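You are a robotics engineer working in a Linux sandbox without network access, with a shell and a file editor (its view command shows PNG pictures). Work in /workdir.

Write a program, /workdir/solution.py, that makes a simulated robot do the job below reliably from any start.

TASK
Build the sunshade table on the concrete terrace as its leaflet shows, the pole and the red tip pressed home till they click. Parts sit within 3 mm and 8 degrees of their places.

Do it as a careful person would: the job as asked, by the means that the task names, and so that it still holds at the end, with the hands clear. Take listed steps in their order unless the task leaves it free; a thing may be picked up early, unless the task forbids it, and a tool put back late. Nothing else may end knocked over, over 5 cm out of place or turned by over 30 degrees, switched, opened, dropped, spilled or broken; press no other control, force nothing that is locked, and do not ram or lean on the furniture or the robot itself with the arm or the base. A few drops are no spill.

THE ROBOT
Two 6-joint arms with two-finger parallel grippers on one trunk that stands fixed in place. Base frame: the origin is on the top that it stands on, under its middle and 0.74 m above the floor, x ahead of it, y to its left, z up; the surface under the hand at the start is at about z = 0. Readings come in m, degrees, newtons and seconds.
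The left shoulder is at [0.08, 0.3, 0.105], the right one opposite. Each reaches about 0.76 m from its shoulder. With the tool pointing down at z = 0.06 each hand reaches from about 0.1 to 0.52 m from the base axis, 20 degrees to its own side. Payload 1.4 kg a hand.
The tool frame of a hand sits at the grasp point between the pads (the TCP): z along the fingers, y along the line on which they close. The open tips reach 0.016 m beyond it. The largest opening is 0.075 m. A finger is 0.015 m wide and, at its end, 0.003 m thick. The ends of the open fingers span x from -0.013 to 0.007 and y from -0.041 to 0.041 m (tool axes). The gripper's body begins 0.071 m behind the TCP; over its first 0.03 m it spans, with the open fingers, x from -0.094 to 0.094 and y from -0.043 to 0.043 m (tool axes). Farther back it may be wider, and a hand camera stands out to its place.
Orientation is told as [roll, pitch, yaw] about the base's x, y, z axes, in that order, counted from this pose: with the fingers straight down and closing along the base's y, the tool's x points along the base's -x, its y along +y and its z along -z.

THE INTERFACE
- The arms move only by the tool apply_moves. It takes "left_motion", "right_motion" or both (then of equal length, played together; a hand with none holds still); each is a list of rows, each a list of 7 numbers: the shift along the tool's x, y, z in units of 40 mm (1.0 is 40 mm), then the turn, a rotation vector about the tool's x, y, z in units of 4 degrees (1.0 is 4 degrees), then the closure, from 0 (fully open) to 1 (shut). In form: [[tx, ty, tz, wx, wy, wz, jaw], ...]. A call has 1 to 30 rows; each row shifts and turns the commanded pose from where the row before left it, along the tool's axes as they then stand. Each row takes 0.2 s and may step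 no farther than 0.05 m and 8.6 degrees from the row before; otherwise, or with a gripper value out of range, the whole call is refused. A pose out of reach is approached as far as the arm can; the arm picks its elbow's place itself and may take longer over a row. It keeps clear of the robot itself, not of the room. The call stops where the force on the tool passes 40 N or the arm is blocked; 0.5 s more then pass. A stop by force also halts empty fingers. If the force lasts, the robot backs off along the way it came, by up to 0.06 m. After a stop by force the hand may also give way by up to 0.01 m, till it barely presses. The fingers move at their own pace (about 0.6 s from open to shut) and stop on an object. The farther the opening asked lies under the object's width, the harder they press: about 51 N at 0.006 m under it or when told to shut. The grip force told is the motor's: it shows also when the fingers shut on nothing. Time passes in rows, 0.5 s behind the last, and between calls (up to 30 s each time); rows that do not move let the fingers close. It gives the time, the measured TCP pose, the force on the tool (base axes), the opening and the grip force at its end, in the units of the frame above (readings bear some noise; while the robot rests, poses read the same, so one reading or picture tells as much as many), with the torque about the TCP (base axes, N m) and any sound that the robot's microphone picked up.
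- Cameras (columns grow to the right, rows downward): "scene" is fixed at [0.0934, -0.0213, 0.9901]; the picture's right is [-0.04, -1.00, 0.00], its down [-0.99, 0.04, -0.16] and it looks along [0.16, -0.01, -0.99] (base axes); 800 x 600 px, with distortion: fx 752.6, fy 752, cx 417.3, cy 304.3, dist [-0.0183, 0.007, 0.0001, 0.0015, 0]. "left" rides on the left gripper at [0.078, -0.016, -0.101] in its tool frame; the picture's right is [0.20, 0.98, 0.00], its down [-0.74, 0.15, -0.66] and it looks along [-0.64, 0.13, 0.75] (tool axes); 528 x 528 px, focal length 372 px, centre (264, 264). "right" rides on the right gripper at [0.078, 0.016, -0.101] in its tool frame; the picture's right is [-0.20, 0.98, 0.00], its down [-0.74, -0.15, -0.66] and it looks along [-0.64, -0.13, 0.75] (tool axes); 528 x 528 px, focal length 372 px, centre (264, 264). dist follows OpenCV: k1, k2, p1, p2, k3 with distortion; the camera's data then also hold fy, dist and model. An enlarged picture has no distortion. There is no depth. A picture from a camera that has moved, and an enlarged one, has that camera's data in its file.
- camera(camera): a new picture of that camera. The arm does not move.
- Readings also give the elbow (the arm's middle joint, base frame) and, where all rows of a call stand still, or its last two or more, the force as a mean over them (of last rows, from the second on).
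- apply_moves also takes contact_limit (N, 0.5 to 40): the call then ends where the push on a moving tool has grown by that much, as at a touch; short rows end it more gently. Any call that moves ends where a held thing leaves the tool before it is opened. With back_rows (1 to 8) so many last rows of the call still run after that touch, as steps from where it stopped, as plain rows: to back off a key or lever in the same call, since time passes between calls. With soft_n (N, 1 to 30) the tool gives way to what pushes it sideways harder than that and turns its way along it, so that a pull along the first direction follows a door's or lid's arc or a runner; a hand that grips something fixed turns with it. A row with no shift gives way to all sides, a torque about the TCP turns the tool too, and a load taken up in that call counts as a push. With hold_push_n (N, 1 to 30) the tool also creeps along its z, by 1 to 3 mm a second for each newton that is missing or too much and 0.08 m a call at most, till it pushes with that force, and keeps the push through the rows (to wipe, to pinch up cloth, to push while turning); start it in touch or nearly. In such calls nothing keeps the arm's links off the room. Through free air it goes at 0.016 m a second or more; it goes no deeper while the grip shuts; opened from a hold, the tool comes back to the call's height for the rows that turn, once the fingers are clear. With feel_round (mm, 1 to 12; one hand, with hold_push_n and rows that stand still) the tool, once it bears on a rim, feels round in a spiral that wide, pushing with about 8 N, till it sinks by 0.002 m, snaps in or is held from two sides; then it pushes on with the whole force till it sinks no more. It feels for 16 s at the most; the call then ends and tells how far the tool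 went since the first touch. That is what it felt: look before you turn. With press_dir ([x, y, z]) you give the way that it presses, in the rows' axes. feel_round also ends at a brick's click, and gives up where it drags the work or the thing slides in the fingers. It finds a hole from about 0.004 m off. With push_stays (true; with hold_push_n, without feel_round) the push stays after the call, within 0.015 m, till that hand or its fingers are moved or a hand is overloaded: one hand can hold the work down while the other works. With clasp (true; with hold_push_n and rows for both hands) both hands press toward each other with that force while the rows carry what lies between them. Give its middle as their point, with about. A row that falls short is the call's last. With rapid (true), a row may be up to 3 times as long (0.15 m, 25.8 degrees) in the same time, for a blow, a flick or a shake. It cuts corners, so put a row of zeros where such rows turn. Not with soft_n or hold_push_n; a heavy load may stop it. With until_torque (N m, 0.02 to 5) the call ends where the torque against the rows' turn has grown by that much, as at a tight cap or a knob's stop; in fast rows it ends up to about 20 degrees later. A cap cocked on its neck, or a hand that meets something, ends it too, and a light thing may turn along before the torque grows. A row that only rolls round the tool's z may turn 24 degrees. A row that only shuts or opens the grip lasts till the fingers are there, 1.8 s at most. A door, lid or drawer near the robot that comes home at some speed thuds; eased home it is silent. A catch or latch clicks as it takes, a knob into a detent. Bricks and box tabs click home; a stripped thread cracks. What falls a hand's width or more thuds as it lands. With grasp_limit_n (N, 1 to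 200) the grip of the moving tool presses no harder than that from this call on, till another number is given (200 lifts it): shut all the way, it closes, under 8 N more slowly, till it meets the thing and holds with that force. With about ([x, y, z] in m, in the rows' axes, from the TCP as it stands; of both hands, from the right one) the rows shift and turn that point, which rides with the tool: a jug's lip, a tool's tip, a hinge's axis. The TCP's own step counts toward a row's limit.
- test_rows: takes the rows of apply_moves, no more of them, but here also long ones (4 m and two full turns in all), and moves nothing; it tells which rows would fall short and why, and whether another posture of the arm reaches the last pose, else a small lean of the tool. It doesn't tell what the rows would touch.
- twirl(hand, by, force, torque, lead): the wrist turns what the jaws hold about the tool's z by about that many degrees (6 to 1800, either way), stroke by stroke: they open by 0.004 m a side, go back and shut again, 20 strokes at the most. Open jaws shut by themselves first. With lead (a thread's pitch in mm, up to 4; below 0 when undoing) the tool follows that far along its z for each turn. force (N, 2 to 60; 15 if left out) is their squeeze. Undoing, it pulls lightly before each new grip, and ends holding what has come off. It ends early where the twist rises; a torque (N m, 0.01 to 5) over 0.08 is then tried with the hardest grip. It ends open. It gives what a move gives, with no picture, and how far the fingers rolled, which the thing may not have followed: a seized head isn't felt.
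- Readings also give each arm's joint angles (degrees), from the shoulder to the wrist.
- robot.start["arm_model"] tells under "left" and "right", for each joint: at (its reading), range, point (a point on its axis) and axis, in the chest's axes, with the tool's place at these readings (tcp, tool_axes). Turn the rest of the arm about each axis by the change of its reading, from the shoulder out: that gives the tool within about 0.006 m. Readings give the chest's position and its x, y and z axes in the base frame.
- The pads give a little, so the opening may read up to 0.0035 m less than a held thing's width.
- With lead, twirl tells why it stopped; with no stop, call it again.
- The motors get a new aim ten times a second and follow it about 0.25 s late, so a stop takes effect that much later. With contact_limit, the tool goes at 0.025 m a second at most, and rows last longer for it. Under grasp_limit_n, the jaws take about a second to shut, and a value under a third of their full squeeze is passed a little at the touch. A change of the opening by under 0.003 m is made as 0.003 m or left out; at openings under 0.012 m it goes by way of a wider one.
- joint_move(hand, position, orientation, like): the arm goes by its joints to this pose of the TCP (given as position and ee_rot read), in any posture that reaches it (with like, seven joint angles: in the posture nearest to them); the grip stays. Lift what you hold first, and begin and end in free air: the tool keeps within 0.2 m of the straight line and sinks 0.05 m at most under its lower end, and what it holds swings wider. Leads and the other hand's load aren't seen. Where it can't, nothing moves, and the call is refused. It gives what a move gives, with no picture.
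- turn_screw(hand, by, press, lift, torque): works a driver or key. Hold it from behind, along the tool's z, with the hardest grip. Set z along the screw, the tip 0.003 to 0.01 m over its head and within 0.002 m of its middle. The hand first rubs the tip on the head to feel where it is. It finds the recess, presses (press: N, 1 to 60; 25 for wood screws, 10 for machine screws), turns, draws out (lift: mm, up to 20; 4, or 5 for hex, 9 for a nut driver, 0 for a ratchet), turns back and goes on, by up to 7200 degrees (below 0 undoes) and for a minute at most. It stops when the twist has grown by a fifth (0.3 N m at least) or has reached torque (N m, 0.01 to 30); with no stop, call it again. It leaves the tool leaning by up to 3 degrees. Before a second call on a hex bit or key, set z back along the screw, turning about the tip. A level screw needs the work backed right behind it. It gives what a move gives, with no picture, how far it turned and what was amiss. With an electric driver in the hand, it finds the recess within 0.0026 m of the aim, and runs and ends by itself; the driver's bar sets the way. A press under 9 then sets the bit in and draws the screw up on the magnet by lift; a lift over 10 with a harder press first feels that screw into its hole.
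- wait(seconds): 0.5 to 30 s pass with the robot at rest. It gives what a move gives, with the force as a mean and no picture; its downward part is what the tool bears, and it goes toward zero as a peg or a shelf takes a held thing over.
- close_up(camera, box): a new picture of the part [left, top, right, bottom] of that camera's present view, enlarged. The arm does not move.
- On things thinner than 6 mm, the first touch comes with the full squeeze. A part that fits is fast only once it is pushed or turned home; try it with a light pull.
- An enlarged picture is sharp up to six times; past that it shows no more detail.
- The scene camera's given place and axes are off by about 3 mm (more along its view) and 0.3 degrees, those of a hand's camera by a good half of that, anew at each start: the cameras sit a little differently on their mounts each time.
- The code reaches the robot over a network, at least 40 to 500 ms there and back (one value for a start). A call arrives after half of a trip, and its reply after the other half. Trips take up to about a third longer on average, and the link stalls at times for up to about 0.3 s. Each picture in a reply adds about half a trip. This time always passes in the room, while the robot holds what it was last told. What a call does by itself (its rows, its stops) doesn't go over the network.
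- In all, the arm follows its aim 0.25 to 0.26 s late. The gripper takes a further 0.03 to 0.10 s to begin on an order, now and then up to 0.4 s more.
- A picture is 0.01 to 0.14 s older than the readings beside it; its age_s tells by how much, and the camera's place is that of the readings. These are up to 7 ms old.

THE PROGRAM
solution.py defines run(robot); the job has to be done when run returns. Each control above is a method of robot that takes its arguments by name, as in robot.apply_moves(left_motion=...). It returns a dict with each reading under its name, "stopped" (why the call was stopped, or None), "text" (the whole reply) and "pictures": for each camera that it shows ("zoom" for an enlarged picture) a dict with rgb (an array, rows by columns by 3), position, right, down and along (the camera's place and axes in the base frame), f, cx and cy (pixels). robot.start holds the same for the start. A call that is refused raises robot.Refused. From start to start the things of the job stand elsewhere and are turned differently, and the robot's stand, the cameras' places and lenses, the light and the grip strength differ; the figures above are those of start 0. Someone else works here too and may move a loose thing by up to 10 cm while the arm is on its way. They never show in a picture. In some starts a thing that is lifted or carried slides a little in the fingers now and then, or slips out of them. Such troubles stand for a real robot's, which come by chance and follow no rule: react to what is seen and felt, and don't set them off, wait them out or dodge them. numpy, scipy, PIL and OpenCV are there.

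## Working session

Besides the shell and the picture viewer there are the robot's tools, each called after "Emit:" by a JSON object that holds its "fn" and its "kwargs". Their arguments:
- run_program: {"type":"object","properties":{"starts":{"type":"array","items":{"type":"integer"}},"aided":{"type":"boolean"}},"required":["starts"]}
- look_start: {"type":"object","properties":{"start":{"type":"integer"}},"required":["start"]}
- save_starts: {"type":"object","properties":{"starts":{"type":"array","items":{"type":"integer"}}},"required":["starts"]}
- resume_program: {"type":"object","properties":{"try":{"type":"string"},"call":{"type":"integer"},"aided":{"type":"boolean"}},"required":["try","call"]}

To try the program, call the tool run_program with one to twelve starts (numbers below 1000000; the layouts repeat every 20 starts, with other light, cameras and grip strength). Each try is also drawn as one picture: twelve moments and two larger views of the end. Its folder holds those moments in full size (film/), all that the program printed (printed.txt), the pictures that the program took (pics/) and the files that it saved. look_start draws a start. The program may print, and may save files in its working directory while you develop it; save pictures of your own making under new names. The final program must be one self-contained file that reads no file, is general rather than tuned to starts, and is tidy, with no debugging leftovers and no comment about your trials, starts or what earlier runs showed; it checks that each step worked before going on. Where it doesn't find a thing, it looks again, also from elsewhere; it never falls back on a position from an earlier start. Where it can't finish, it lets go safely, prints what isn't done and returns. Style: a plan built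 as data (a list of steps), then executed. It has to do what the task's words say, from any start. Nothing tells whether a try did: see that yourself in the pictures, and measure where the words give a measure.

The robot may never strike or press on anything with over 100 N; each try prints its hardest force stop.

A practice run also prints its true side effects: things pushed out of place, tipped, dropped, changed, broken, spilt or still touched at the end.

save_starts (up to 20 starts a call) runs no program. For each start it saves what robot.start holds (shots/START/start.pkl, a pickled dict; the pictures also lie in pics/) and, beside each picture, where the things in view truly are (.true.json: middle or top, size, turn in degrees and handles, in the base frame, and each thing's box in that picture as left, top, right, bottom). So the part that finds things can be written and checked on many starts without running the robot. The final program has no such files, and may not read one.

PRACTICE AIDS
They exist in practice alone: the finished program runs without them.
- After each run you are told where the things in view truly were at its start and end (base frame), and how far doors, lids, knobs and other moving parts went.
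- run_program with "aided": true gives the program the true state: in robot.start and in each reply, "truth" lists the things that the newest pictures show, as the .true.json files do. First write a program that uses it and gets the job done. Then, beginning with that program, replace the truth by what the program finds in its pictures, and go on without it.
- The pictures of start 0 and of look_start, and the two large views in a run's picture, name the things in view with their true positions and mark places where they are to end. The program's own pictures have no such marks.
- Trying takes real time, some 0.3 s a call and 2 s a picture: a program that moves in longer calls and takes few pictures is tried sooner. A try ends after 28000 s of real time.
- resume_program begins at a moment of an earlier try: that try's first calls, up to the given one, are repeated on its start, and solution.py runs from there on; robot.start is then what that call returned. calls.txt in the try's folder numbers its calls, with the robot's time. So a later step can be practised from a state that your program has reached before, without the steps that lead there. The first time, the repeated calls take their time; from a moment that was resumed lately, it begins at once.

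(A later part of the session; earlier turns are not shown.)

```bash
cd /workdir && cat src/10_math.py src/20_shapes.py src/30_vision.py
```

```text
# ---------------------------------------------------------------- poses

def norm(v):
    return np.linalg.norm(v, axis=-1)


def unit(v):
    return v / (norm(v)[..., None] + 1e-12)


def turn(vector):
    return Rotation.from_rotvec(vector).as_matrix()


def turn_of(matrix):
    return Rotation.from_matrix(matrix).as_rotvec()


def about(axis, angle):
    """Rotations about the x (0), y (1) or z (2) axis."""
    i, j = (axis + 1) % 3, (axis + 2) % 3
    out = np.zeros(np.shape(angle) + (3, 3))
    out[..., axis, axis] = 1
    out[..., i, i] = out[..., j, j] = np.cos(angle)
    out[..., j, i] = np.sin(angle)
    out[..., i, j] = -np.sin(angle)
    return out


def pose(rotation=np.eye(3), place=(0, 0, 0)):
    shape = np.broadcast_shapes(np.shape(rotation)[:-2], np.shape(place)[:-1])
    out = np.zeros(shape + (4, 4))
    out[..., :3, :3], out[..., :3, 3], out[..., 3, 3] = rotation, place, 1
    return out


def shift(x=0.0, y=0.0, z=0.0):
    return pose(place=np.stack(np.broadcast_arrays(x, y, z), -1))


def spin(angle):
    return pose(about(2, angle))


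def twist(x):
    return pose(turn(x[..., 3:]), x[..., :3])


def inverse(frame):
    return np.linalg.inv(frame)


def carry(frame, points):
    """Points (n, 3) given in a frame, or in each of many frames, in the parent's axes."""
    return points @ np.swapaxes(frame[..., :3, :3], -1, -2) + frame[..., None, :3, 3]


def aligning(a, b):
    """The smallest rotation that takes direction a to direction b."""
    axis = np.cross(a, b)
    return turn(unit(axis) * np.arctan2(norm(axis), np.dot(a, b)))


def heading(v):
    return np.arctan2(v[..., 1], v[..., 0])


def wrap(angle, period=2 * np.pi):
    return (angle + period / 2) % period - period / 2


def combine(*values):
    """All combinations of the given values, as one flat array for each."""
    return [a.ravel() for a in np.meshgrid(*values, indexing='ij')]


def tool_reading(reply, hand):
    tilt = Rotation.from_euler('xyz', reply[hand + '_ee_rot'], degrees=True).as_matrix()
    return pose(tilt @ about(1, np.pi), reply[hand + '_position'])


def camera_reading(picture):
    axes = np.column_stack([picture[k] for k in ('right', 'down', 'along')])
    return pose(turn(turn_of(axes)), picture['position'])


# ---------------------------------------------------------------- shapes
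# An edge is a row: point, direction, and 1 for a thin dark line or 0 for a step in colour.

def segment(a, b, spacing, thin=0):
    a, b = np.asarray(a, float), np.asarray(b, float)
    n = max(2, int(norm(b - a) / spacing))
    along = (np.arange(n)[:, None] + 0.5) / n
    return np.c_[a + along * (b - a), np.tile(unit(b - a), (n, 1)), np.full(n, thin)]


def loop(corners, spacing, thin=0):
    return np.vstack([segment(a, b, spacing, thin) for a, b in zip(corners, np.roll(corners, -1, 0))])


def circle(radius, z, y=0.0, spacing=2.5 * MM):
    n = int(np.clip(2 * np.pi * radius / spacing, 8, 48))
    c, s = np.cos(np.arange(n) * 2 * np.pi / n), np.sin(np.arange(n) * 2 * np.pi / n)
    return np.c_[radius * c, y + radius * s, np.full(n, z), -s, c, np.zeros((n, 2))]


class Box:
    """A block between two corners (mm); its upper rim and any marks show as edges."""

    colours = ()

    def __init__(self, low, high, spacing=4, marks=()):
        self.low, self.high = np.array(low) * MM, np.array(high) * MM
        (x0, y0, _), (x1, y1, z) = self.low, self.high
        rim = loop([(x0, y0, z), (x1, y0, z), (x1, y1, z), (x0, y1, z)], spacing * MM)
        self.fixed_edges = np.vstack([rim, *marks])
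        self.skin = np.transpose(combine(*zip(self.low, self.high)))

    def distance(self, points):
        out = np.maximum(self.low - points, points - self.high)
        return norm(np.maximum(out, 0)) + np.minimum(out.max(-1), 0)

    def inside(self, points, depth):
        return np.maximum(self.low - points, points - self.high).max(-1) < -depth

    def edges(self, eye):
        return self.fixed_edges


class Lathe:
    """A round thing on its z axis; its profile and the rings that show are (radius, height) in mm.

    colours are (name, from, to) bands of height.  With star, it has that polygon as its lowest rim.
    """

    def __init__(self, profile, rings=(), colours=(), star=None):
        self.profile = np.array(profile) * MM
        self.radius, self.height = self.profile.max(0)
        self.low = np.array([-self.radius, -self.radius, 0])
        self.high = np.array([self.radius, self.radius, self.height])
        self.border = np.vstack([(0, 0), self.profile, (0, self.height)])
        self.sides = list(zip(self.profile[:-1], self.profile[1:]))
        self.rings = np.vstack([circle(*ring, spacing=1.5 * MM) for ring in np.array(rings or profile) * MM])
        self.bores = 2 * norm(self.rings[:, :2]) < self.width(self.rings[:, 2]) - 2 * MM
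        self.star = np.zeros((0, 7))
        if star is not None:
            self.star, self.sides = loop(np.array(star) * MM, 3 * MM), self.sides[-1:]
        spacing = max(3 * MM, self.radius / 6)
        nodes = np.vstack([segment((*a, 0), (*b, 0), spacing)[:, :2]
                           for a, b in zip(self.border[:-1], self.border[1:])])
        self.skin = np.vstack([circle(r, z, spacing=spacing)[:, :3] for r, z in nodes])
        self.colours = [(name, self.skin[(self.skin[:, 2] >= a * MM) & (self.skin[:, 2] <= b * MM)])
                        for name, a, b in colours]

    def width(self, z):
        return 2 * np.interp(z, self.profile[:, 1], self.profile[:, 0], left=-1, right=-1)

    def distance(self, points):
        r, z = np.hypot(points[..., 0], points[..., 1]), points[..., 2]
        nearest = np.inf
        for (r0, z0), (dr, dz) in zip(self.border, np.diff(self.border, axis=0)):
            t = np.clip(((r - r0) * dr + (z - z0) * dz) / (dr * dr + dz * dz), 0, 1)
            nearest = np.minimum(nearest, np.hypot(r - r0 - t * dr, z - z0 - t * dz))
        return np.where(2 * r < self.width(z), -nearest, nearest)

    def inside(self, points, depth):
        return self.distance(points) < -depth

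    def edges(self, eye):
        edge_on = abs(eye[2] - self.rings[:, 2]) < 0.25 * norm(eye[:2])
        out = [self.star, self.rings[~(edge_on & (self.bores | (self.rings[:, :2] @ eye[:2] < 0)))]]
        for (r0, z0), (r1, z1) in self.sides:
            if z1 - z0 < 2 * MM:
                continue
            ratio = (r0 + (r1 - r0) * (eye[2] - z0) / (z1 - z0)) / (norm(eye[:2]) + 1e-9)
            for sign in (-1, 1) if abs(ratio) < 1 else ():
                way = about(2, heading(eye) + sign * np.arccos(ratio))[:, 0]
                out.append(segment(r0 * way + z0 * EZ, r1 * way + z1 * EZ, 1.5 * MM))
        return np.vstack(out)


class Thing:
    """A shape at a pose in the base frame."""

    def __init__(self, name, shape, frame=None):
        self.name, self.shape, self.pose = name, shape, frame

    @property
    def middle(self):
        return carry(self.pose, (self.shape.low + self.shape.high)[None] / 2)[0]

    def gap(self, centres, radii, weights=1, limit=60 * MM):
        """The least weighted clearance, up to a limit, of each set of balls from this thing."""
        local = carry(inverse(self.pose), centres)
        gaps = np.maximum(self.shape.low - local, local - self.shape.high).max(-1) - radii
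        near = gaps < limit
        gaps[near] = self.shape.distance(local[near]) - np.broadcast_to(radii, near.shape)[near]
        return np.minimum((gaps * weights).min(-1), limit)

    def hides(self, eye, points):
        local = carry(inverse(self.pose), np.vstack([eye, points]))
        rays = local[1:] - local[0] + 1e-12
        ends = (np.array([self.shape.low, self.shape.high])[:, None] - local[0]) / rays
        first, last = np.maximum(ends.min(0).max(1), 0), np.minimum(ends.max(0).min(1), 1)
        hit = first < last
        along = first[hit, None] + (last - first)[hit, None] * np.linspace(0.02, 0.98, 20)
        hit[hit] = self.shape.inside(local[0] + along[..., None] * rays[hit, None], 0.15 * MM).any(1)
        return hit


class Balls:
    """Balls (rows of centre and radius) that stand for an arm."""

    def __init__(self, balls):
        self.centres, self.radii = balls[:, :3], balls[:, 3]

    def hides(self, eye, points):
        to, rays = self.centres - eye, points - eye
        along = np.clip(rays @ to.T / (rays ** 2).sum(1)[:, None], 0, 1)
        miss = norm(along[..., None] * rays[:, None] - to)
        return (miss < self.radii + 0.8 * MM)[:, norm(to) > self.radii + 8 * MM].any(1)


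# ---------------------------------------------------------------- pictures

class View:
    """A picture with its camera's pose in the base frame; white is the camera's colour cast."""

    def __init__(self, picture, frame, white=np.ones(3)):
        self.rgb, self.pose, self.white = np.asarray(picture['rgb']), frame, white
        self.focal, self.centre = picture['f'], np.array([picture['cx'], picture['cy']]) - 0.5
        if picture.get('dist') is not None:
            lens, ideal = (np.array([[self.focal, 0, self.centre[0]], [0, fy, self.centre[1]], [0, 0, 1]])
                           for fy in (picture.get('fy', self.focal), self.focal))
            self.rgb = cv2.undistort(self.rgb, lens, np.array(picture['dist']), None, ideal)
        self.size = np.array(self.rgb.shape[1::-1])
        tone = cv2.GaussianBlur(np.log(self.rgb.astype('f4') + 40), (0, 0), 0.7)
        self.tone = 2 * tone - tone.mean(2, keepdims=True)
        self.maps = {}

    @property
    def eye(self):
        return self.pose[:3, 3]

    def pixels(self, points):
        local = (points - self.eye) @ self.pose[:3, :3]
        return local[..., :2] / np.maximum(local[..., 2:], MM) * self.focal + self.centre

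    def grain(self, points):
        """The pixels, one at least, to the smallest detail that the shapes get right at these points."""
        return max(1.0, 0.3 * MM * self.focal / np.median(norm(points - self.eye)))

    def on_level(self, pixel, z):
        """Where the ray through a pixel meets the level at height z."""
        ray = self.pose[:3, :3] @ np.r_[pixel - self.centre, self.focal]
        return self.eye + ray * (z - self.eye[2]) / min(ray[2], -1e-6)

    def shows(self, points, blockers):
        pixels = self.pixels(points)
        seen = ((pixels > 3) & (pixels < self.size - 4)).all(1)
        for blocker in blockers:
            seen[seen] = ~blocker.hides(self.eye, points[seen])
        return seen

    def outline(self, thing, blockers):
        """The thing's edges in sight: points, their normals in the picture, and their kinds."""
        edges = thing.shape.edges(carry(inverse(thing.pose), self.eye[None])[0])
        points = carry(thing.pose, edges[:, :3])
        along = self.pixels(points + 0.1 * MM * edges[:, 3:6] @ thing.pose[:3, :3].T) - self.pixels(points)
        long_enough = norm(along) > 0.03 * MM * self.focal / norm(points - self.eye)
        seen = self.shows(points, blockers) & long_enough
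        return points[seen], unit(along[seen])[:, ::-1] * [1, -1], edges[seen, 6]

    def coloured(self, thing, blockers):
        """The thing's surface points in sight, by colour."""
        bands = [(name, carry(thing.pose, points)) for name, points in thing.shape.colours]
        return [(name, points[self.shows(points, blockers)]) for name, points in bands]

    def likeness(self, colour):
        """For each pixel, from 0 to 1, how well it goes with a colour of the kit."""
        if colour not in self.maps:
            rgb = cv2.GaussianBlur(self.rgb, (0, 0), 0.8) / (255 * self.white)
            hue, depth, light = cv2.split(cv2.cvtColor(rgb.astype('f4'), cv2.COLOR_RGB2HSV))
            middle, spread, least, most, dimmest = COLOURS[colour]
            self.maps[colour] = np.clip(np.minimum.reduce([
                (spread - abs(wrap(hue - middle, 360))) / 6, (depth - least) / (0.3 * least + 0.02),
                (most - depth) / 0.08, (light - dimmest) / (0.6 * dimmest)]) + 0.5, 0, 1)
        return self.maps[colour]

    def edginess(self, shrink):
        """For eight directions, how near each pixel of a shrunk picture lies to such an edge."""
        if shrink not in self.maps:
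            small = cv2.resize(self.tone, None, fx=1 / shrink, fy=1 / shrink, interpolation=cv2.INTER_AREA)
            gx, gy = cv2.Sobel(small, -1, 1, 0) / 8, cv2.Sobel(small, -1, 0, 1) / 8
            xx, xy, yy = (gx * gx).sum(2), (gx * gy).sum(2), (gy * gy).sum(2)
            layers = []
            for angle in np.arange(8) * np.pi / 8:
                c, s = float(np.cos(angle)), float(np.sin(angle))
                across = np.clip(c * c * xx + 2 * c * s * xy + s * s * yy, 0, xx + yy)
                lead = np.maximum(np.sqrt(across) - 1.5 * np.sqrt(xx + yy - across), 0)
                layers.append(cv2.GaussianBlur(np.tanh(lead / 0.03), (0, 0), 1.0))
            self.maps[shrink] = np.array(layers) - 0.5 * np.mean(layers, 0)
        return self.maps[shrink]

    def match(self, points, normals, thin, reach):
        """Looks across each expected edge: where the picture's edge is, and how clear it is."""
        pixels, offsets = self.pixels(points), np.arange(-reach - 2, reach + 2.01, 0.5)
        line = pixels[:, None] + offsets[:, None] * normals[:, None]
        aside = (normals[:, ::-1] * [-1, 1])[:, None]
        tone = sum(cv2.remap(self.tone, (line + k * aside).astype('f4'), None, cv2.INTER_LINEAR,
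                             borderMode=cv2.BORDER_REPLICATE) for k in (-1.5, 0, 1.5)) / 3
        grey = tone.mean(2)
        before, after = grey[:, :-8] - grey[:, 4:-4], grey[:, 8:] - grey[:, 4:-4]
        groove = np.where(np.minimum(before, after) > 0, 3.5 * (before + after), 0)
        strength = np.where(thin[:, None] > 0, groove, norm(tone[:, 6:-2] - tone[:, 2:-6]))
        a, b, c, offsets = strength[:, :-2], strength[:, 1:-1], strength[:, 2:], offsets[5:-5]
        merit = np.where((b >= a) & (b > c) & (b > 0.04), np.tanh(b / 0.2), 0)
        best = np.arange(len(points)), (merit * np.exp(-1.4 * (offsets / reach) ** 2)).argmax(1)
        between = np.clip((a - c)[best] / np.minimum((a - 2 * b + c)[best], -1e-6), -1, 1) / 4
        return pixels + (offsets[best[1]] + between)[:, None] * normals, merit[best]


def look_up(layers, pixels, *layer):
    """Values of a map at pixels; 0 outside it."""
    x, y = np.moveaxis(np.rint(pixels).astype(int), -1, 0)
    height, width = layers.shape[-2:]
    inside = (x >= 0) & (x < width) & (y >= 0) & (y < height)
    return layers[(*layer, y.clip(0, height - 1), x.clip(0, width - 1))] * inside


def directions(normals):
    """Each edge's direction, one of eight, and a weight by which rare directions count for more."""
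    layer = np.rint(heading(normals) / (np.pi / 8)).astype(int) % 8
    weight = np.bincount(layer)[layer] ** -0.5
    return layer, weight * len(weight) / (weight.sum() + 1e-9)


def lattice(step, spans, axes=np.eye(3)):
    """Shifts in steps, up to the spans either way along three axes (columns)."""
    ticks = [np.arange(-(span // step), span // step + 1) * step for span in spans]
    return np.transpose(combine(*ticks)) @ axes.T, step


def search(views, things, poses, shifts, blockers, reluctance=0.04):
    """Tries a thing at each pose with each shift, any further things with it; gives (score, pose), best first.

    reluctance is what the longest shift costs.
    """
    moves, step = shifts
    riding = [np.eye(4) if thing.pose is None else inverse(things[0].pose) @ thing.pose for thing in things]
    found = []
    for frame in poses:
        trial = [Thing(thing.name, thing.shape, frame @ offset) for thing, offset in zip(things, riding)]
        sums, counts = np.zeros((2, len(moves))), np.full((2, 1), 12.0)
        for view in views:
            shrink = int(np.clip(step * view.focal / norm(trial[0].middle - view.eye) / 1.6, 1, 6))
            for thing in trial:
                points, normals, thin = view.outline(thing, trial + blockers)
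                keep = np.flatnonzero(thin == 0)
                keep = keep[::1 + len(keep) // 120]
                layer, weight = directions(normals[keep])
                pixels = (view.pixels(points[keep] + moves[:, None]) + 0.5) / shrink - 0.5
                sums[0] += look_up(view.edginess(shrink), pixels, layer) @ weight
                counts[0] += len(keep)
                for colour, points in view.coloured(thing, trial + blockers):
                    points = points[::1 + len(points) // 40]
                    sums[1] += 0.5 * look_up(view.likeness(colour), view.pixels(points + moves[:, None])).sum(1)
                    counts[1] += len(points)
        score = (sums / counts).sum(0) - reluctance * (norm(moves) / (norm(moves).max() + MM)) ** 2
        found.append((score.max(), pose(place=moves[score.argmax()]) @ frame))
    return sorted(found, key=lambda entry: -entry[0])


Play = namedtuple('Play', 'items frame sigma')


def play(items, frame, shift_mm, turn_deg):
    """Lets views or things move together by about so much, along and round a frame's axes."""
    return Play(items, frame.copy(), np.r_[np.ones(3) * shift_mm * MM, np.ones(3) * turn_deg * DEG] + 1e-7)


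def fit(views, things, plays, blockers, reaches=(6, 4, 3, 2)):
    """Moves what has play till the things' edges lie on the pictures'; gives the moves' covariance."""
    starts = [[item.pose for item in p.items] for p in plays]
    stiffness = np.concatenate([p.sigma for p in plays]) ** -2
    x = np.zeros(len(stiffness))
    for reach in reaches:
        pairs = []
        for view in views:
            for thing in things:
                points, normals, thin = view.outline(thing, blockers)
                if len(points):
                    grain = view.grain(points)
                    pairs.append((view, thing, carry(inverse(thing.pose), points), normals / grain,
                                  *view.match(points, normals, thin, round(reach * grain))))
        for _ in range(4):
            normal, pull = np.diag(stiffness), stiffness * x
            for view, thing, local, normals, seen, merit in pairs:
                points = carry(thing.pose, local)
                pixels, depth = view.pixels(points), (points - view.eye) @ view.pose[:3, 2]
                error = ((pixels - seen) * normals).sum(1)
                slope = np.c_[view.focal * normals, ((view.centre - pixels) * normals).sum(1)]
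                slope = slope / depth[:, None] @ view.pose[:3, :3].T
                rows = np.zeros((len(points), len(x)))
                for i, p in enumerate(plays):
                    sign = (thing in p.items) - (view in p.items)
                    if sign:
                        way = sign * slope @ p.frame[:3, :3]
                        rows[:, 6 * i:6 * i + 6] = np.c_[way, np.cross(carry(inverse(p.frame), points), way)]
                weight = merit / (1 + (error / (0.35 * reach)) ** 2) ** 2
                # An outline may look a little swollen or shrunk, which tells nothing about its distance.
                outward = np.sign(((pixels - view.pixels(thing.middle)) * normals).sum(1))
                swell = rows.T @ (weight * outward) / (weight.sum() + 10)
                weighted = (rows - np.outer(outward, swell)).T * weight
                normal += weighted @ rows
                pull += weighted @ error
            x -= np.linalg.solve(normal, pull)
            moved = {}
            for p, first, move in zip(plays, starts, x.reshape(-1, 6)):
                for item, frame in zip(p.items, first):
                    moved[item] = item.pose = p.frame @ twist(move) @ inverse(p.frame) @ moved.get(item, frame)
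    return np.linalg.inv(normal)


def support(views, thing, blockers, slack=0.5 * MM):
    """The shares of a thing's edges and colours that the pictures bear out, and its edges in sight."""
    edges, colours = [np.zeros(0)], [np.zeros(0)]
    for view in views:
        points, normals, thin = view.outline(thing, blockers)
        if len(points):
            allowed = np.maximum(0.8, slack * view.focal / norm(points - view.eye))
            seen, merit = view.match(points, normals, thin, int(np.median(allowed)) + 2)
            edges.append(directions(normals)[1] * np.minimum(2 * merit, 1) * (norm(seen - view.pixels(points)) < allowed))
        colours += [look_up(view.likeness(name), view.pixels(spots)) for name, spots in view.coloured(thing, blockers)]
    edges, colours = np.concatenate(edges), np.concatenate(colours)
    return edges.sum() / max(len(edges), 1), colours.sum() / max(len(colours), 1), len(edges)
```

```bash
cd /workdir && cat src/40_chain.py src/60_setup.py
```

```text
# ---------------------------------------------------------------- arms

class Chain:
    """An arm's kinematics.  Joints: azimuth, three pitches, side swing and roll."""

    def __init__(self, start, hand):
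        model, used = start['arm_model'][hand], [0, 1, 3, 4, 5, 6]
        chest = pose(np.transpose(start['chest axes']), start['chest position'])
        point = carry(chest, np.array(model['point'])[used])
        axis = np.array(model['axis'])[used] @ chest[:3, :3].T
        tool = chest @ pose(turn(turn_of(np.transpose(model['tool_axes']))), model['tcp'])
        wrist = point[4] + axis[4] * np.dot(point[5] - point[4], axis[4])
        self.foot = np.r_[point[0, :2], point[1, 2]]
        self.ledge = norm(point[1] - self.foot)
        self.links = norm(np.diff([point[1], point[2], point[3], wrist], axis=0))
        self.reach = (tool[:3, 3] - wrist) @ tool[:3, :3] * [1, 0, 1]
        self.home = self.joints(tool)
        sense = np.sign((self.jacobian(self.home)[3:].T * axis).sum(1))
        travel = (np.array(model['range']) - np.array(model['at'])[:, None])[used] * DEG
        self.low, self.high = np.sort(self.home[:, None] + sense[:, None] * travel).T
        self.low[[2, 5]], self.high[5] = (12 * DEG, -112 * DEG), 112 * DEG

    def frames(self, q):
        """Frames at the shoulder, elbow, forearm's end, wrist and TCP, each with z along its link."""
        plane = about(2, q[..., 0])
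        place, out = self.foot + plane[..., 0] * self.ledge, []
        for i, length in enumerate(self.links):
            axes = plane @ about(1, q[..., 1:i + 2].sum(-1))
            out.append(pose(axes, place))
            place = place + axes[..., 2] * length
        axes = axes @ about(0, q[..., 4])
        out.append(pose(axes, place))
        axes = axes @ about(2, q[..., 5])
        return out + [pose(axes, place + axes @ self.reach)]

    def tool(self, q):
        return self.frames(q)[-1]

    def joints(self, tool):
        """The joint angles for tool poses; the elbow is straight where they lie too far."""
        wrist = tool[..., :3, 3] - tool[..., :3, :3] @ self.reach - self.foot
        azimuth = heading(wrist)
        axes = about(2, -azimuth) @ tool[..., :3, :3]
        side = -np.arcsin(np.clip(axes[..., 1, 2], -1, 1))
        pitch = np.arctan2(axes[..., 0, 2], axes[..., 2, 2]) % (2 * np.pi)
        roll = np.arctan2(axes[..., 1, 0], axes[..., 1, 1])
        a, b, c = self.links
        out = norm(wrist[..., :2]) - self.ledge - c * np.sin(pitch)
        up = wrist[..., 2] - c * np.cos(pitch)
        elbow = np.arccos(np.clip((out ** 2 + up ** 2 - a * a - b * b) / (2 * a * b), -1, 1))
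        lean = np.arctan2(out, up) - np.arctan2(b * np.sin(elbow), a + b * np.cos(elbow))
        return np.stack([azimuth, lean, elbow, pitch - lean - elbow, side, roll], -1)

    def jacobian(self, q):
        shoulder, elbow, forearm, wrist, tool = self.frames(q)
        axes = np.array([EZ] + [shoulder[:3, 1]] * 3 + [wrist[:3, 0], wrist[:3, 2]])
        points = np.array([self.foot] + [f[:3, 3] for f in (shoulder, elbow, forearm, wrist, wrist)])
        return np.vstack([np.cross(axes, tool[:3, 3] - points).T, axes.T])

    def slack(self, q):
        """How far the joint that is nearest to an end of its range lies from it."""
        return np.minimum(q - self.low, self.high - q).min(-1)

    def outreach(self, q):
        """How far the wrist lies before the arm's own axis; near that axis the arm swings about."""
        return self.ledge + np.sin(np.cumsum(q[..., 1:4], -1)) @ self.links

    def usable(self, q, care=1):
        """Whether postures keep off the joints' ends, full stretch and the arm's own axis."""
        spare = np.minimum.reduce([self.slack(q), q[..., 1] + 52 * DEG, 77 * DEG - abs(q[..., 4])])
        return (spare > care * 7 * DEG) & (self.outreach(q) > 0.085 + care * 0.015)


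# ---------------------------------------------------------------- getting ready

class Bench:
    """The robot at its work place: finds the site, and calibrates cameras and arms on the terrace."""

    def __init__(self, robot):
        self.robot = robot
        self.arms = [Arm(robot, hand) for hand in HANDS]
        self.room = Room(self.arms)
        self.terrace, self.board, self.stand = Thing('terrace', TERRACE), Thing('board', BOARD), Thing('stand', STAND)
        self.leaflet = Thing('leaflet', LEAFLET_ROOM)
        picture = robot.start['pictures']['scene']
        self.scene = View(picture, camera_reading(picture))
        self.rests = {}
        self.room.parts = [Part(step.kind) for step in PLAN]

    def look(self, point=None, span=None):
        """A picture from the scene camera, enlarged round a point if one is given."""
        view = View(photograph(self.robot, 'scene', self.scene, point, span), self.scene.pose, self.scene.white)
        if point is None:
            self.scene = view
        return view

    def find_site(self):
        """Finds board, terrace and leaflet in the last scene picture; tells whether it shows them."""
        view, pair = self.scene, [self.terrace, self.board]
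        bodies = [arm.body() for arm in self.arms]
        rough = search([view], pair, shift(0.3) @ spin(np.arange(-75, 76, 3) * DEG),
                       lattice(6 * MM, (0.18, 0.24, 0)), [])[0][1]
        self.terrace.pose = self.board.pose = search([view], pair, rough @ spin(np.arange(-2, 3) * DEG),
                                                     lattice(1.5 * MM, (8 * MM, 8 * MM, 0)), bodies)[0][1]
        fit([view], pair, [play(pair, self.board.pose, (10, 10, 0), (0, 0, 3)), play([view], view.pose, 4, 0.3)],
            pair + bodies)
        site = self.stand.pose = self.board.pose
        leaning = site @ shift(0.175) @ spin(np.arange(-8, 9) * DEG) @ pose(about(1, -LEAFLET_SLOPE))
        self.leaflet.pose = search([view], [Thing('leaflet', LEAFLET)], leaning,
                                   lattice(3 * MM, (0.04, 0.16, 0), site[:3, :3]), bodies)[0][1]
        self.room.fixed = [self.terrace, self.board, self.stand, self.leaflet, Thing('table', TABLE, np.eye(4)),
                           Thing('poolside', POOLSIDE, site), Thing('other leaflet', OTHER_LEAFLET, site)]
        self.room.fixed += [Thing('peg', PEG, site @ shift(*np.array(at) * MM)) for at in PEGS]
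        self.room.bounds = [Thing('boom', BOOM, np.eye(4)), Thing('wall', WALL, site)]
        self.room.bounds += [Thing('foot', ARM_FOOT, pose(place=arm.chain.foot * [1, 0.9, 0])) for arm in self.arms]
        self.room.bounds.append(Thing('clutter', CLUTTER, np.eye(4)))
        self.room.haunts = {part: Thing('pole', POLE_ROOM, self.held_by_board(POLE))
                            for part in self.room.parts if part.kind is POLE}
        return support([view], self.board, pair + bodies)[0] > 0.5

    def choose_rests(self):
        """Three postures for each arm: each hides little of the table, least of all what those before hide."""
        spots = np.transpose(combine(np.arange(0.12, 0.6, 0.03), np.arange(-0.42, 0.43, 0.03), 0.02))
        spots = np.vstack([spots, *(carry(self.held_by_board(k), k.shape.skin[::25]) for k in (POLE, TABLE_TOP))])
        spots = spots[self.scene.shows(spots, [])]
        for arm in self.arms:
            side = np.sign(arm.chain.foot[1])
            q = np.transpose(combine(side * np.arange(0, 141, 10), (-42, -20, 5, 30), (55, 80, 105, 125), (30, 80), 0, 0)) * DEG
            q = q[arm.chain.usable(q) & (self.room.gap(arm, q, partner=[]) > 35 * MM)]
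            wrists = arm.frames(q)[3][:, :3, 3]
            bother = 1.5 * abs(side * q[:, 0] - 40 * DEG) + 4 * norm(wrists - arm.chain.foot - 0.2 * EZ)
            hidden = np.array([arm.body(angles).hides(self.scene.eye, spots) for angles in q])
            weight, self.rests[arm] = np.exp(-norm(spots - self.terrace.middle) / 0.3), []
            for _ in range(3):
                best = np.argmin(hidden @ weight + bother)
                self.rests[arm].append(q[best])
                weight = weight * np.where(hidden[best], 8, 0.8)

    def rest(self, *arms, choice=0, margin=18 * MM):
        for arm in arms or self.arms:
            self.room.travel(arm, self.rests[arm][choice], margin)

    def whiten(self, view):
        """The colour cast of a view's camera, from the board."""
        spots = np.transpose(combine(np.arange(-100, 121, 20) * MM, np.arange(-290, 291, 20) * MM, 6 * MM))
        spots = carry(self.board.pose, spots)
        x, y = view.pixels(spots[view.shows(spots, self.room.blockers())]).astype(int).T
        return view.rgb[y, x] / BOARD_COLOUR

    def calibrate(self, arm):
        """Looks at the terrace from many sides and fits the arm's errors to what it sees; tells whether it could."""
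        pair, tried, casts = [self.terrace, self.board], [], []
        before, arm.sightings = self.terrace.pose, []
        for count in range(16):
            known = len(arm.sightings)
            margin = (22 if known > 1 else 45 - count) * MM
            q, cameras = self.room.outlooks(arm, self.terrace.middle, (0.2, 0.4) if known > 1 else (0.27, 0.33), margin)
            steep = unit(cameras[:, :3, 3] - self.terrace.middle)[:, 2]
            q, steep = q[steep > 0.5], steep[steep > 0.5]
            if not len(q):
                continue
            if known:
                merit = norm((q[:, None] - np.array(tried)) * [1.5, 1, 1, 1, 1, 0.7]).min(1)
            else:
                merit = steep - norm(q[:, 4:]) + self.room.random.normal(0, 0.1 * count, len(q))
            tried.append(q[merit.argmax()])
            try:
                self.room.travel(arm, tried[-1], margin)
            except Trouble:
                continue
            view, blockers = arm.look(), self.room.blockers()
            span = (40, 20, 15)[known] * MM if known < 3 else 10 * MM
            swings = self.terrace.pose @ spin(np.arange(-6, 7, 2) * DEG * (1 if known < 2 else 0.3))
            found = search([view], pair, swings, lattice(span / 14, (span, span, span / 5), view.pose[:3, :3]), blockers)
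            view.pose = self.terrace.pose @ inverse(found[0][1]) @ view.pose
            fit([view], [self.terrace], [play([view], self.terrace.pose, 10, 3)], blockers, (6, 4, 3))
            covariance = fit([view], pair, [play([view], self.terrace.pose, 10, 3)], blockers, (5, 3, 2, 2))
            edges, _, seen = support([view], self.terrace, blockers)
            off = inverse(self.terrace.pose) @ arm.tool @ arm.mount @ inverse(view.pose) @ self.terrace.pose  #D
            log('cal', arm.hand, arm.q / DEG, 'edges %.2f %d' % (edges, seen), 'pred', off[:3, 3] / MM, turn_of(off[:3, :3]) / DEG)  #D
            if edges > 0.65 and seen > 150:
                arm.calibrate(view.pose, self.terrace.pose, covariance)
                casts.append(self.whiten(view))
            else:  #D
                snap('cal', [view], pair, blockers)  #D
            if len(arm.sightings) == 9:
                break
        self.rest(arm)
        self.follow_terrace()
        if len(arm.sightings) < 5 or norm((self.terrace.pose - before)[:2, 3]) > 2 * MM:
            return False
        arm.white = np.median(np.vstack(casts), 0)
        log('errors', arm.errors[:3] / MM, arm.errors[3:12] / DEG, arm.errors[12:15] / MM, arm.errors[15:18] / DEG, arm.errors[18], arm.white)  #D
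        return True

    def set_up(self):
        """Finds the site, first roughly and then with the arms out of the way, and calibrates the arms."""
        self.look()
        self.find_site()
        self.choose_rests()
        self.rest(margin=40 * MM)
        self.look()
        if not self.find_site():
            raise Trouble('the terrace is not to be seen')
        self.scene.white = np.median(self.whiten(self.scene), 0)
        snap('site', [self.scene], [self.terrace, self.board, Thing('l', LEAFLET, self.leaflet.pose)], self.room.blockers())  #D
        for choice in range(3):
            self.rest(choice=choice, margin=40 * MM)
            if self.follow_terrace():
                break
        self.board.pose = self.terrace.pose
        self.rest(margin=40 * MM)
        for arm in self.arms:
            if not any(self.calibrate(arm) for _ in range(3)):
                raise Trouble('the %s camera does not make out the terrace' % arm.hand)
        self.room.bounds = [bound for bound in self.room.bounds if bound.shape is not CLUTTER]

    def prepare(self):
        """Lifts the hands off the table and sets up, in up to three goes."""
        for arm in self.arms:
            arm.send(arm.straight(shift(z=65 * MM) @ arm.aim @ pose(about(1, -15 * DEG))))
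        for _ in range(2):
            with suppress(Trouble):
                return self.set_up()
        self.set_up()

    def held_by_board(self, kind):
        return self.board.pose @ shift(*np.array(kind.holder) * MM)

    def built(self):
        return [part for part in self.room.parts if part.seat is not None]

    def ground(self, point):
        """The height of the surface under a point."""
        for slab in self.terrace, self.board:
            x, y, _ = carry(inverse(slab.pose), point[None])[0]
            if slab.shape.low[0] < x < slab.shape.high[0] and slab.shape.low[1] < y < slab.shape.high[1]:
                return slab.shape.high[2]
        return 0.0

    def follow_terrace(self):
        """Finds the terrace anew, with all that is built on it: where it was, or round there in the whole picture."""
        terrace, before = self.terrace, self.terrace.pose
        blockers = [b for b in self.room.blockers() if b is not terrace]
        if self.scene.shows(carry(before, terrace.shape.fixed_edges[:, :3]), blockers).mean() < 0.3:
            return False
        for wide in False, True:
            if wide:
                terrace.pose = search([self.look()], [terrace], before @ spin(np.arange(-40, 41, 2) * DEG),
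                                      lattice(3 * MM, (0.12, 0.12, 0)), blockers)[0][1]
            view = self.look(terrace.middle, 0.19)
            terrace.pose = search([view], [terrace], terrace.pose @ spin(np.arange(-3, 4) * DEG),
                                  lattice(1 * MM, (8 * MM, 8 * MM, 0)), blockers)[0][1]
            fit([view], [terrace], [play([terrace], terrace.pose, (3, 3, 0), (0, 0, 2))], blockers)
            edges, _, seen = support([view], terrace, blockers)
            log('terrace', (inverse(before) @ terrace.pose)[:3, 3] / MM, '%.1f deg %.2f %d' % (heading((inverse(before) @ terrace.pose)[:, 0]) / DEG, edges, seen))  #D
            if edges > 0.5 and seen > 60:
                for part in self.built():
                    part.pose = terrace.pose @ part.seat
                return True
            snap('terrace', [view], [terrace], blockers)  #D
        terrace.pose = before
        return False
```

```bash
cd /workdir && cat src/65_find.py; cat dev/turn.py dev/drop.py dev/ed.py
```

```text
# ---------------------------------------------------------------- finding the parts

class Finder:
    """Keeps the parts' poses up to date."""

    def __init__(self, bench):
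        self.bench, self.room, self.ransacked = bench, bench.room, False

    def others(self, part):
        return [thing for thing in self.room.blockers() if thing is not part]

    def loose(self):
        """The parts that lie about, the largest first."""
        parts = [part for part in self.room.parts if part.seat is None and all(a.held is not part for a in self.room.arms)]
        return sorted(parts, key=lambda part: -part.shape.radius)

    def borne_out(self, views, part, least, colour=0.25):
        """The share of a part's edges that show; 0 if it is too small, or if little more and little colour show."""
        edges, colours, seen = support(views, part, self.room.blockers())
        log('  support', part.name, '%.2f %.2f %d' % (edges, colours, seen))  #D
        return edges * (seen > 15 and edges > least and edges + colours > least + colour)

    def blots(self, view, part):
        """The pixels round which a view has most of a part's colour, leaving out what is known."""
        likeness = view.likeness(part.shape.colours[-1][0]).copy()
        for other in self.room.parts:
            if other is not part and other.pose is not None:
                corners = view.pixels(carry(other.pose, other.shape.skin)).clip(-9999, 9999).astype('i4')
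                cv2.fillConvexPoly(likeness, cv2.convexHull(corners), 0)
        blockers = [b for b in self.room.blockers() if b not in self.room.parts and b is not self.bench.terrace]
        ray = view.eye - view.on_level(view.centre, 0)
        size = part.shape.radius * view.focal / norm(ray) * np.sqrt(unit(ray)[2])
        heat, blots = cv2.GaussianBlur(likeness, (0, 0), 0.6 * size), []
        for _ in range(40):
            _, peak, _, pixel = cv2.minMaxLoc(heat)
            if peak < 0.15 or len(blots) == 4:
                break
            cv2.circle(heat, pixel, int(2 * size), 0, -1)
            point = view.on_level(np.array(pixel), 15 * MM)[None]
            if CLUTTER.distance(point)[0] < 0.15 and view.shows(point, blockers)[0]:
                blots.append(np.array(pixel))
        return blots

    def poses_at(self, view, part, pixel):
        """A part's poses at rest that have the middle of its colour at a pixel."""
        found = []
        for frame in part.resting():
            centre = carry(frame, part.shape.colours[-1][1]).mean(0)
            levels = [self.bench.ground(view.on_level(pixel, centre[2] + z)) for z in (0, BOARD.high[2], DECK)]
            found += [pose(place=view.on_level(pixel, centre[2] + z) - centre) @ frame for z in {*levels[:2], max(levels)}]
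        return found

    def guesses(self, view, part):
        """The likeliest poses of a part that lies about in a whole view."""
        blockers, found = self.others(part), []
        if part.kind.holder:
            for tile in shift(*combine((0.17, 0.33, 0.49), np.arange(-0.4, 0.41, 0.16), BOARD.high[2])):
                found += search([view], [part], tile @ part.resting(), lattice(3 * MM, (0.082, 0.082, 0)), [])[:1]
        else:
            reach = 6 * MM + 0.3 * part.shape.radius
            for pixel in self.blots(view, part):
                near = lattice(reach / 6, (reach, reach, 0))
                found += search([view], [part], self.poses_at(view, part, pixel), near, blockers)[:1]
        return [frame for _, frame in sorted(found, key=lambda entry: -entry[0])[:4]]

    def sunk(self, part, frame):
        """How deep a part at a pose would reach into the board, the pole's stand or the terrace."""
        skin, slabs = carry(frame[None], part.shape.skin), (self.bench.board, self.bench.stand, self.bench.terrace)
        return max(0, *(-slab.gap(skin, 0)[0] - 1 * MM for slab in slabs))

    def likeliest(self, view, part, frames, step, reach):
        """Of some poses with level shifts, the one that best matches a view and is neither sunk nor aloft."""
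        def likelihood(entry):
            score, frame = entry
            middle = carry(frame, part.shape.height / 2 * EZ[None])[0]
            aloft = max(0, part.lowest(frame) - self.bench.ground(middle))
            return score - (self.sunk(part, frame) + 0.1 * aloft + 0.02 * middle[2]) / (12 * MM)

        return max(search([view], [part], frames, lattice(step, (reach, reach, 0)), self.others(part)), key=likelihood)[1]

    def refine(self, view, part, frames, reach):
        """Fits a part that lies about to a close view, starting from the best of some poses."""
        blockers = self.others(part)
        part.pose = self.likeliest(view, part, frames, 1 * MM, reach)
        if part.kind.period > 10:
            part.pose = search([view], [part], part.rockings(part.pose[:3, 3], (3.5, 7)), lattice(0.6 * MM, (3 * MM,) * 3), blockers)[0][1]
        fit([view], [part], part.leeway((3, 3, 1), 2), self.room.blockers())

    def prop_up(self, view, part):
        """Tilts a part that doesn't look as if it lay flat, keeping its lowest point's level, if that fits better."""
        def merit():
            return support([view], part, self.room.blockers())[0] - self.sunk(part, part.pose) / (8 * MM)

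        flat, flat_merit, level = part.pose, merit(), part.lowest()
        if flat_merit > 0.75:
            return
        for tilts, step in ((8, 16, 24, 32), 1.5 * MM), ((4, 8), 1 * MM), ((2, 4), 0.6 * MM), ((1, 2), 0.6 * MM):
            frames, ray = part.rockings(part.middle, tilts), view.eye - part.middle
            frames = pose(place=np.outer(level - part.lowest(frames), ray / ray[2])) @ frames
            part.pose = self.likeliest(view, part, frames, step, 5 * step)
        fit([view], [part], part.leeway((2, 2, 0.5), 1), self.room.blockers())
        log('  propped %.2f for %.2f' % (merit(), flat_merit), 'tilt %.1f' % (np.arccos(np.clip(part.pose[2, 2], -1, 1)) / DEG))  #D
        if merit() < max(flat_merit + 0.08, 0.65):
            part.pose = flat

    def examine(self, camera, part, guess, on_holder=False):
        """Takes an enlarged picture round a guess and fits the part to it; gives the fit's merit, 0 if it is not there."""
        part.pose = guess
        view = camera.look(part.middle, part.size + 40 * MM)
        if on_holder:
            leans = np.arange(0.7, 6.5, 0.7) if part.kind is POLE else ()
            self.refine(view, part, part.rockings(guess[:3, 3] + 7 * MM * EZ, leans, 36), 1 * MM)
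        else:
            pixel = view.pixels(carry(guess, part.shape.colours[-1][1]).mean(0))
            self.refine(view, part, self.poses_at(view, part, pixel), 10 * MM)
            self.prop_up(view, part)
        snap('find ' + part.name, [view], [part], self.room.blockers(), (part.middle, 0.5 * part.size + 0.015))  #D
        in_sight = view.shows(carry(part.pose, part.shape.skin), self.others(part)).mean()
        plausible = in_sight > 0.4 and (on_holder or self.sunk(part, part.pose) < 4 * MM)
        least = 0.7 if part.kind.holder and not on_holder else 0.55  # the wooden parts look much like the table
        return self.borne_out([view], part, least, 0.5) * in_sight * plausible

    def seek(self, camera, view, part):
        """Looks for a part on its holder, if it has one, and then all over a whole view."""
        if part.kind.holder:
            home = self.bench.held_by_board(part.kind)
            if view.shows(carry(home, part.shape.skin), self.others(part)).mean() < 0.4:
                return
            if self.examine(camera, part, home, on_holder=True):
                return
        part.pose, found = None, [(0, None)]
        for guess in self.guesses(view, part):
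            found.append((self.examine(camera, part, guess), part.pose))
            if found[-1][0] > 0.68:
                break
        part.pose = max(found, key=lambda entry: entry[0])[1]
        if part.kind is POLE and part.pose is not None:  # its ends look alike, but it topples away from its foot
            part.pose = min(part.ends(part.pose), key=lambda end: norm(end[:3, 3] - part.last_foot))

    def sweep(self, camera):
        """Looks with one camera for the parts that are missing, and drops those that have gone."""
        view = camera.look()
        if camera is self.bench:
            self.bench.follow_terrace()
            for part in self.loose():
                if part.pose is not None:
                    edges, colours, seen = support([view], part, self.room.blockers())
                    if seen > 30 and (colours < 0.3 or edges + colours < 0.8):
                        log('gone', part.name, '%.2f %.2f %d' % (edges, colours, seen))  #D
                        part.lose()
        for part in self.loose():
            if part.pose is None:
                self.seek(camera, view, part)
                compare(self.bench, part)  #D

    def survey(self, kind):
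        """Brings all poses up to date, looking again from elsewhere for what is missing; gives the parts of a kind."""
        bench = self.bench

        def found():
            return [part for part in self.loose() if part.kind is kind and part.pose is not None]

        def content():
            return all(part.pose is not None for part in self.loose()) or self.ransacked and found()

        for choice in range(3):
            bench.rest(choice=choice)
            self.sweep(bench)
            if content():
                return found()
        for y, x in zip(*combine((0.3, -0.3, 0.1, -0.1, 0.48, -0.48), (0.22, 0.45))):
            arm, spot = bench.arms[int(y < 0)], np.array([x, y, 0])
            bench.rest(self.room.other(arm))
            q, cameras = self.room.outlooks(arm, spot, (0.28, 0.4), 30 * MM)
            if len(q):
                self.room.travel(arm, q[unit(cameras[:, :3, 3] - spot)[:, 2].argmax()])
                self.sweep(arm)
            if content():
                break
        self.ransacked = True
        bench.rest()
        if not found():
            raise Trouble('the %s is nowhere to be seen' % kind.name)
        return found()

_review = Builder.review
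_done = set()
def _rv(self):
    built = self.bench.built()
    n = len(built)
    if n in (7, 9) and n not in _done:
        _done.add(n)
        part = built[6 if n == 7 else 7]
        self.bench.rest()
        seat = part.seat
        part.seat = seat @ spin((14 if n == 7 else -16) * DEG)
        log('MISTURN', part.name)
        try: self.turn_true(part)
        finally: part.seat = seat; part.pose = self.bench.terrace.pose @ seat
    return _review(self)
Builder.review = _rv

# practice only: lets each part go once, early on its way, to exercise the recovery
_insert = Builder.insert
def _dropping_insert(self, arm, step):
    done = DEV.setdefault('dropped', set())
    rng = DEV.setdefault('rng', np.random.default_rng(int(abs(self.bench.terrace.pose[0, 3]) * 1e7)))
    if step.name in done or step is PLAN[1]: return _insert(self, arm, step)
    done.add(step.name)
    for _ in range(20):
        goal = shift(*rng.uniform(-.025, .025, 2), rng.uniform(0, .025)) @ arm.tool
        q = arm.solve(goal)
        if arm.chain.usable(q, .3) and self.room.gap(arm, q[None])[0] > 8 * MM:
            arm.follow([arm.q, q]); break
    log('DROP', arm.held.name, arm.held.middle / MM)
    arm.closure = np.clip(1 - (arm.width + 8 * MM) / JAW, 0, 1)
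    with suppress(Trouble): arm.send([arm.aim] * 4)
    arm.closure = 1.0
    with suppress(Trouble): arm.send([arm.aim])
    raise Trouble('let go on purpose')
Builder.insert = _dropping_insert
def sub(f,a,b):
    f='/workdir/src/'+f if '/' not in f else f
    s=open(f).read(); assert s.count(a)>=1,(f,a); open(f,'w').write(s.replace(a,b))
```

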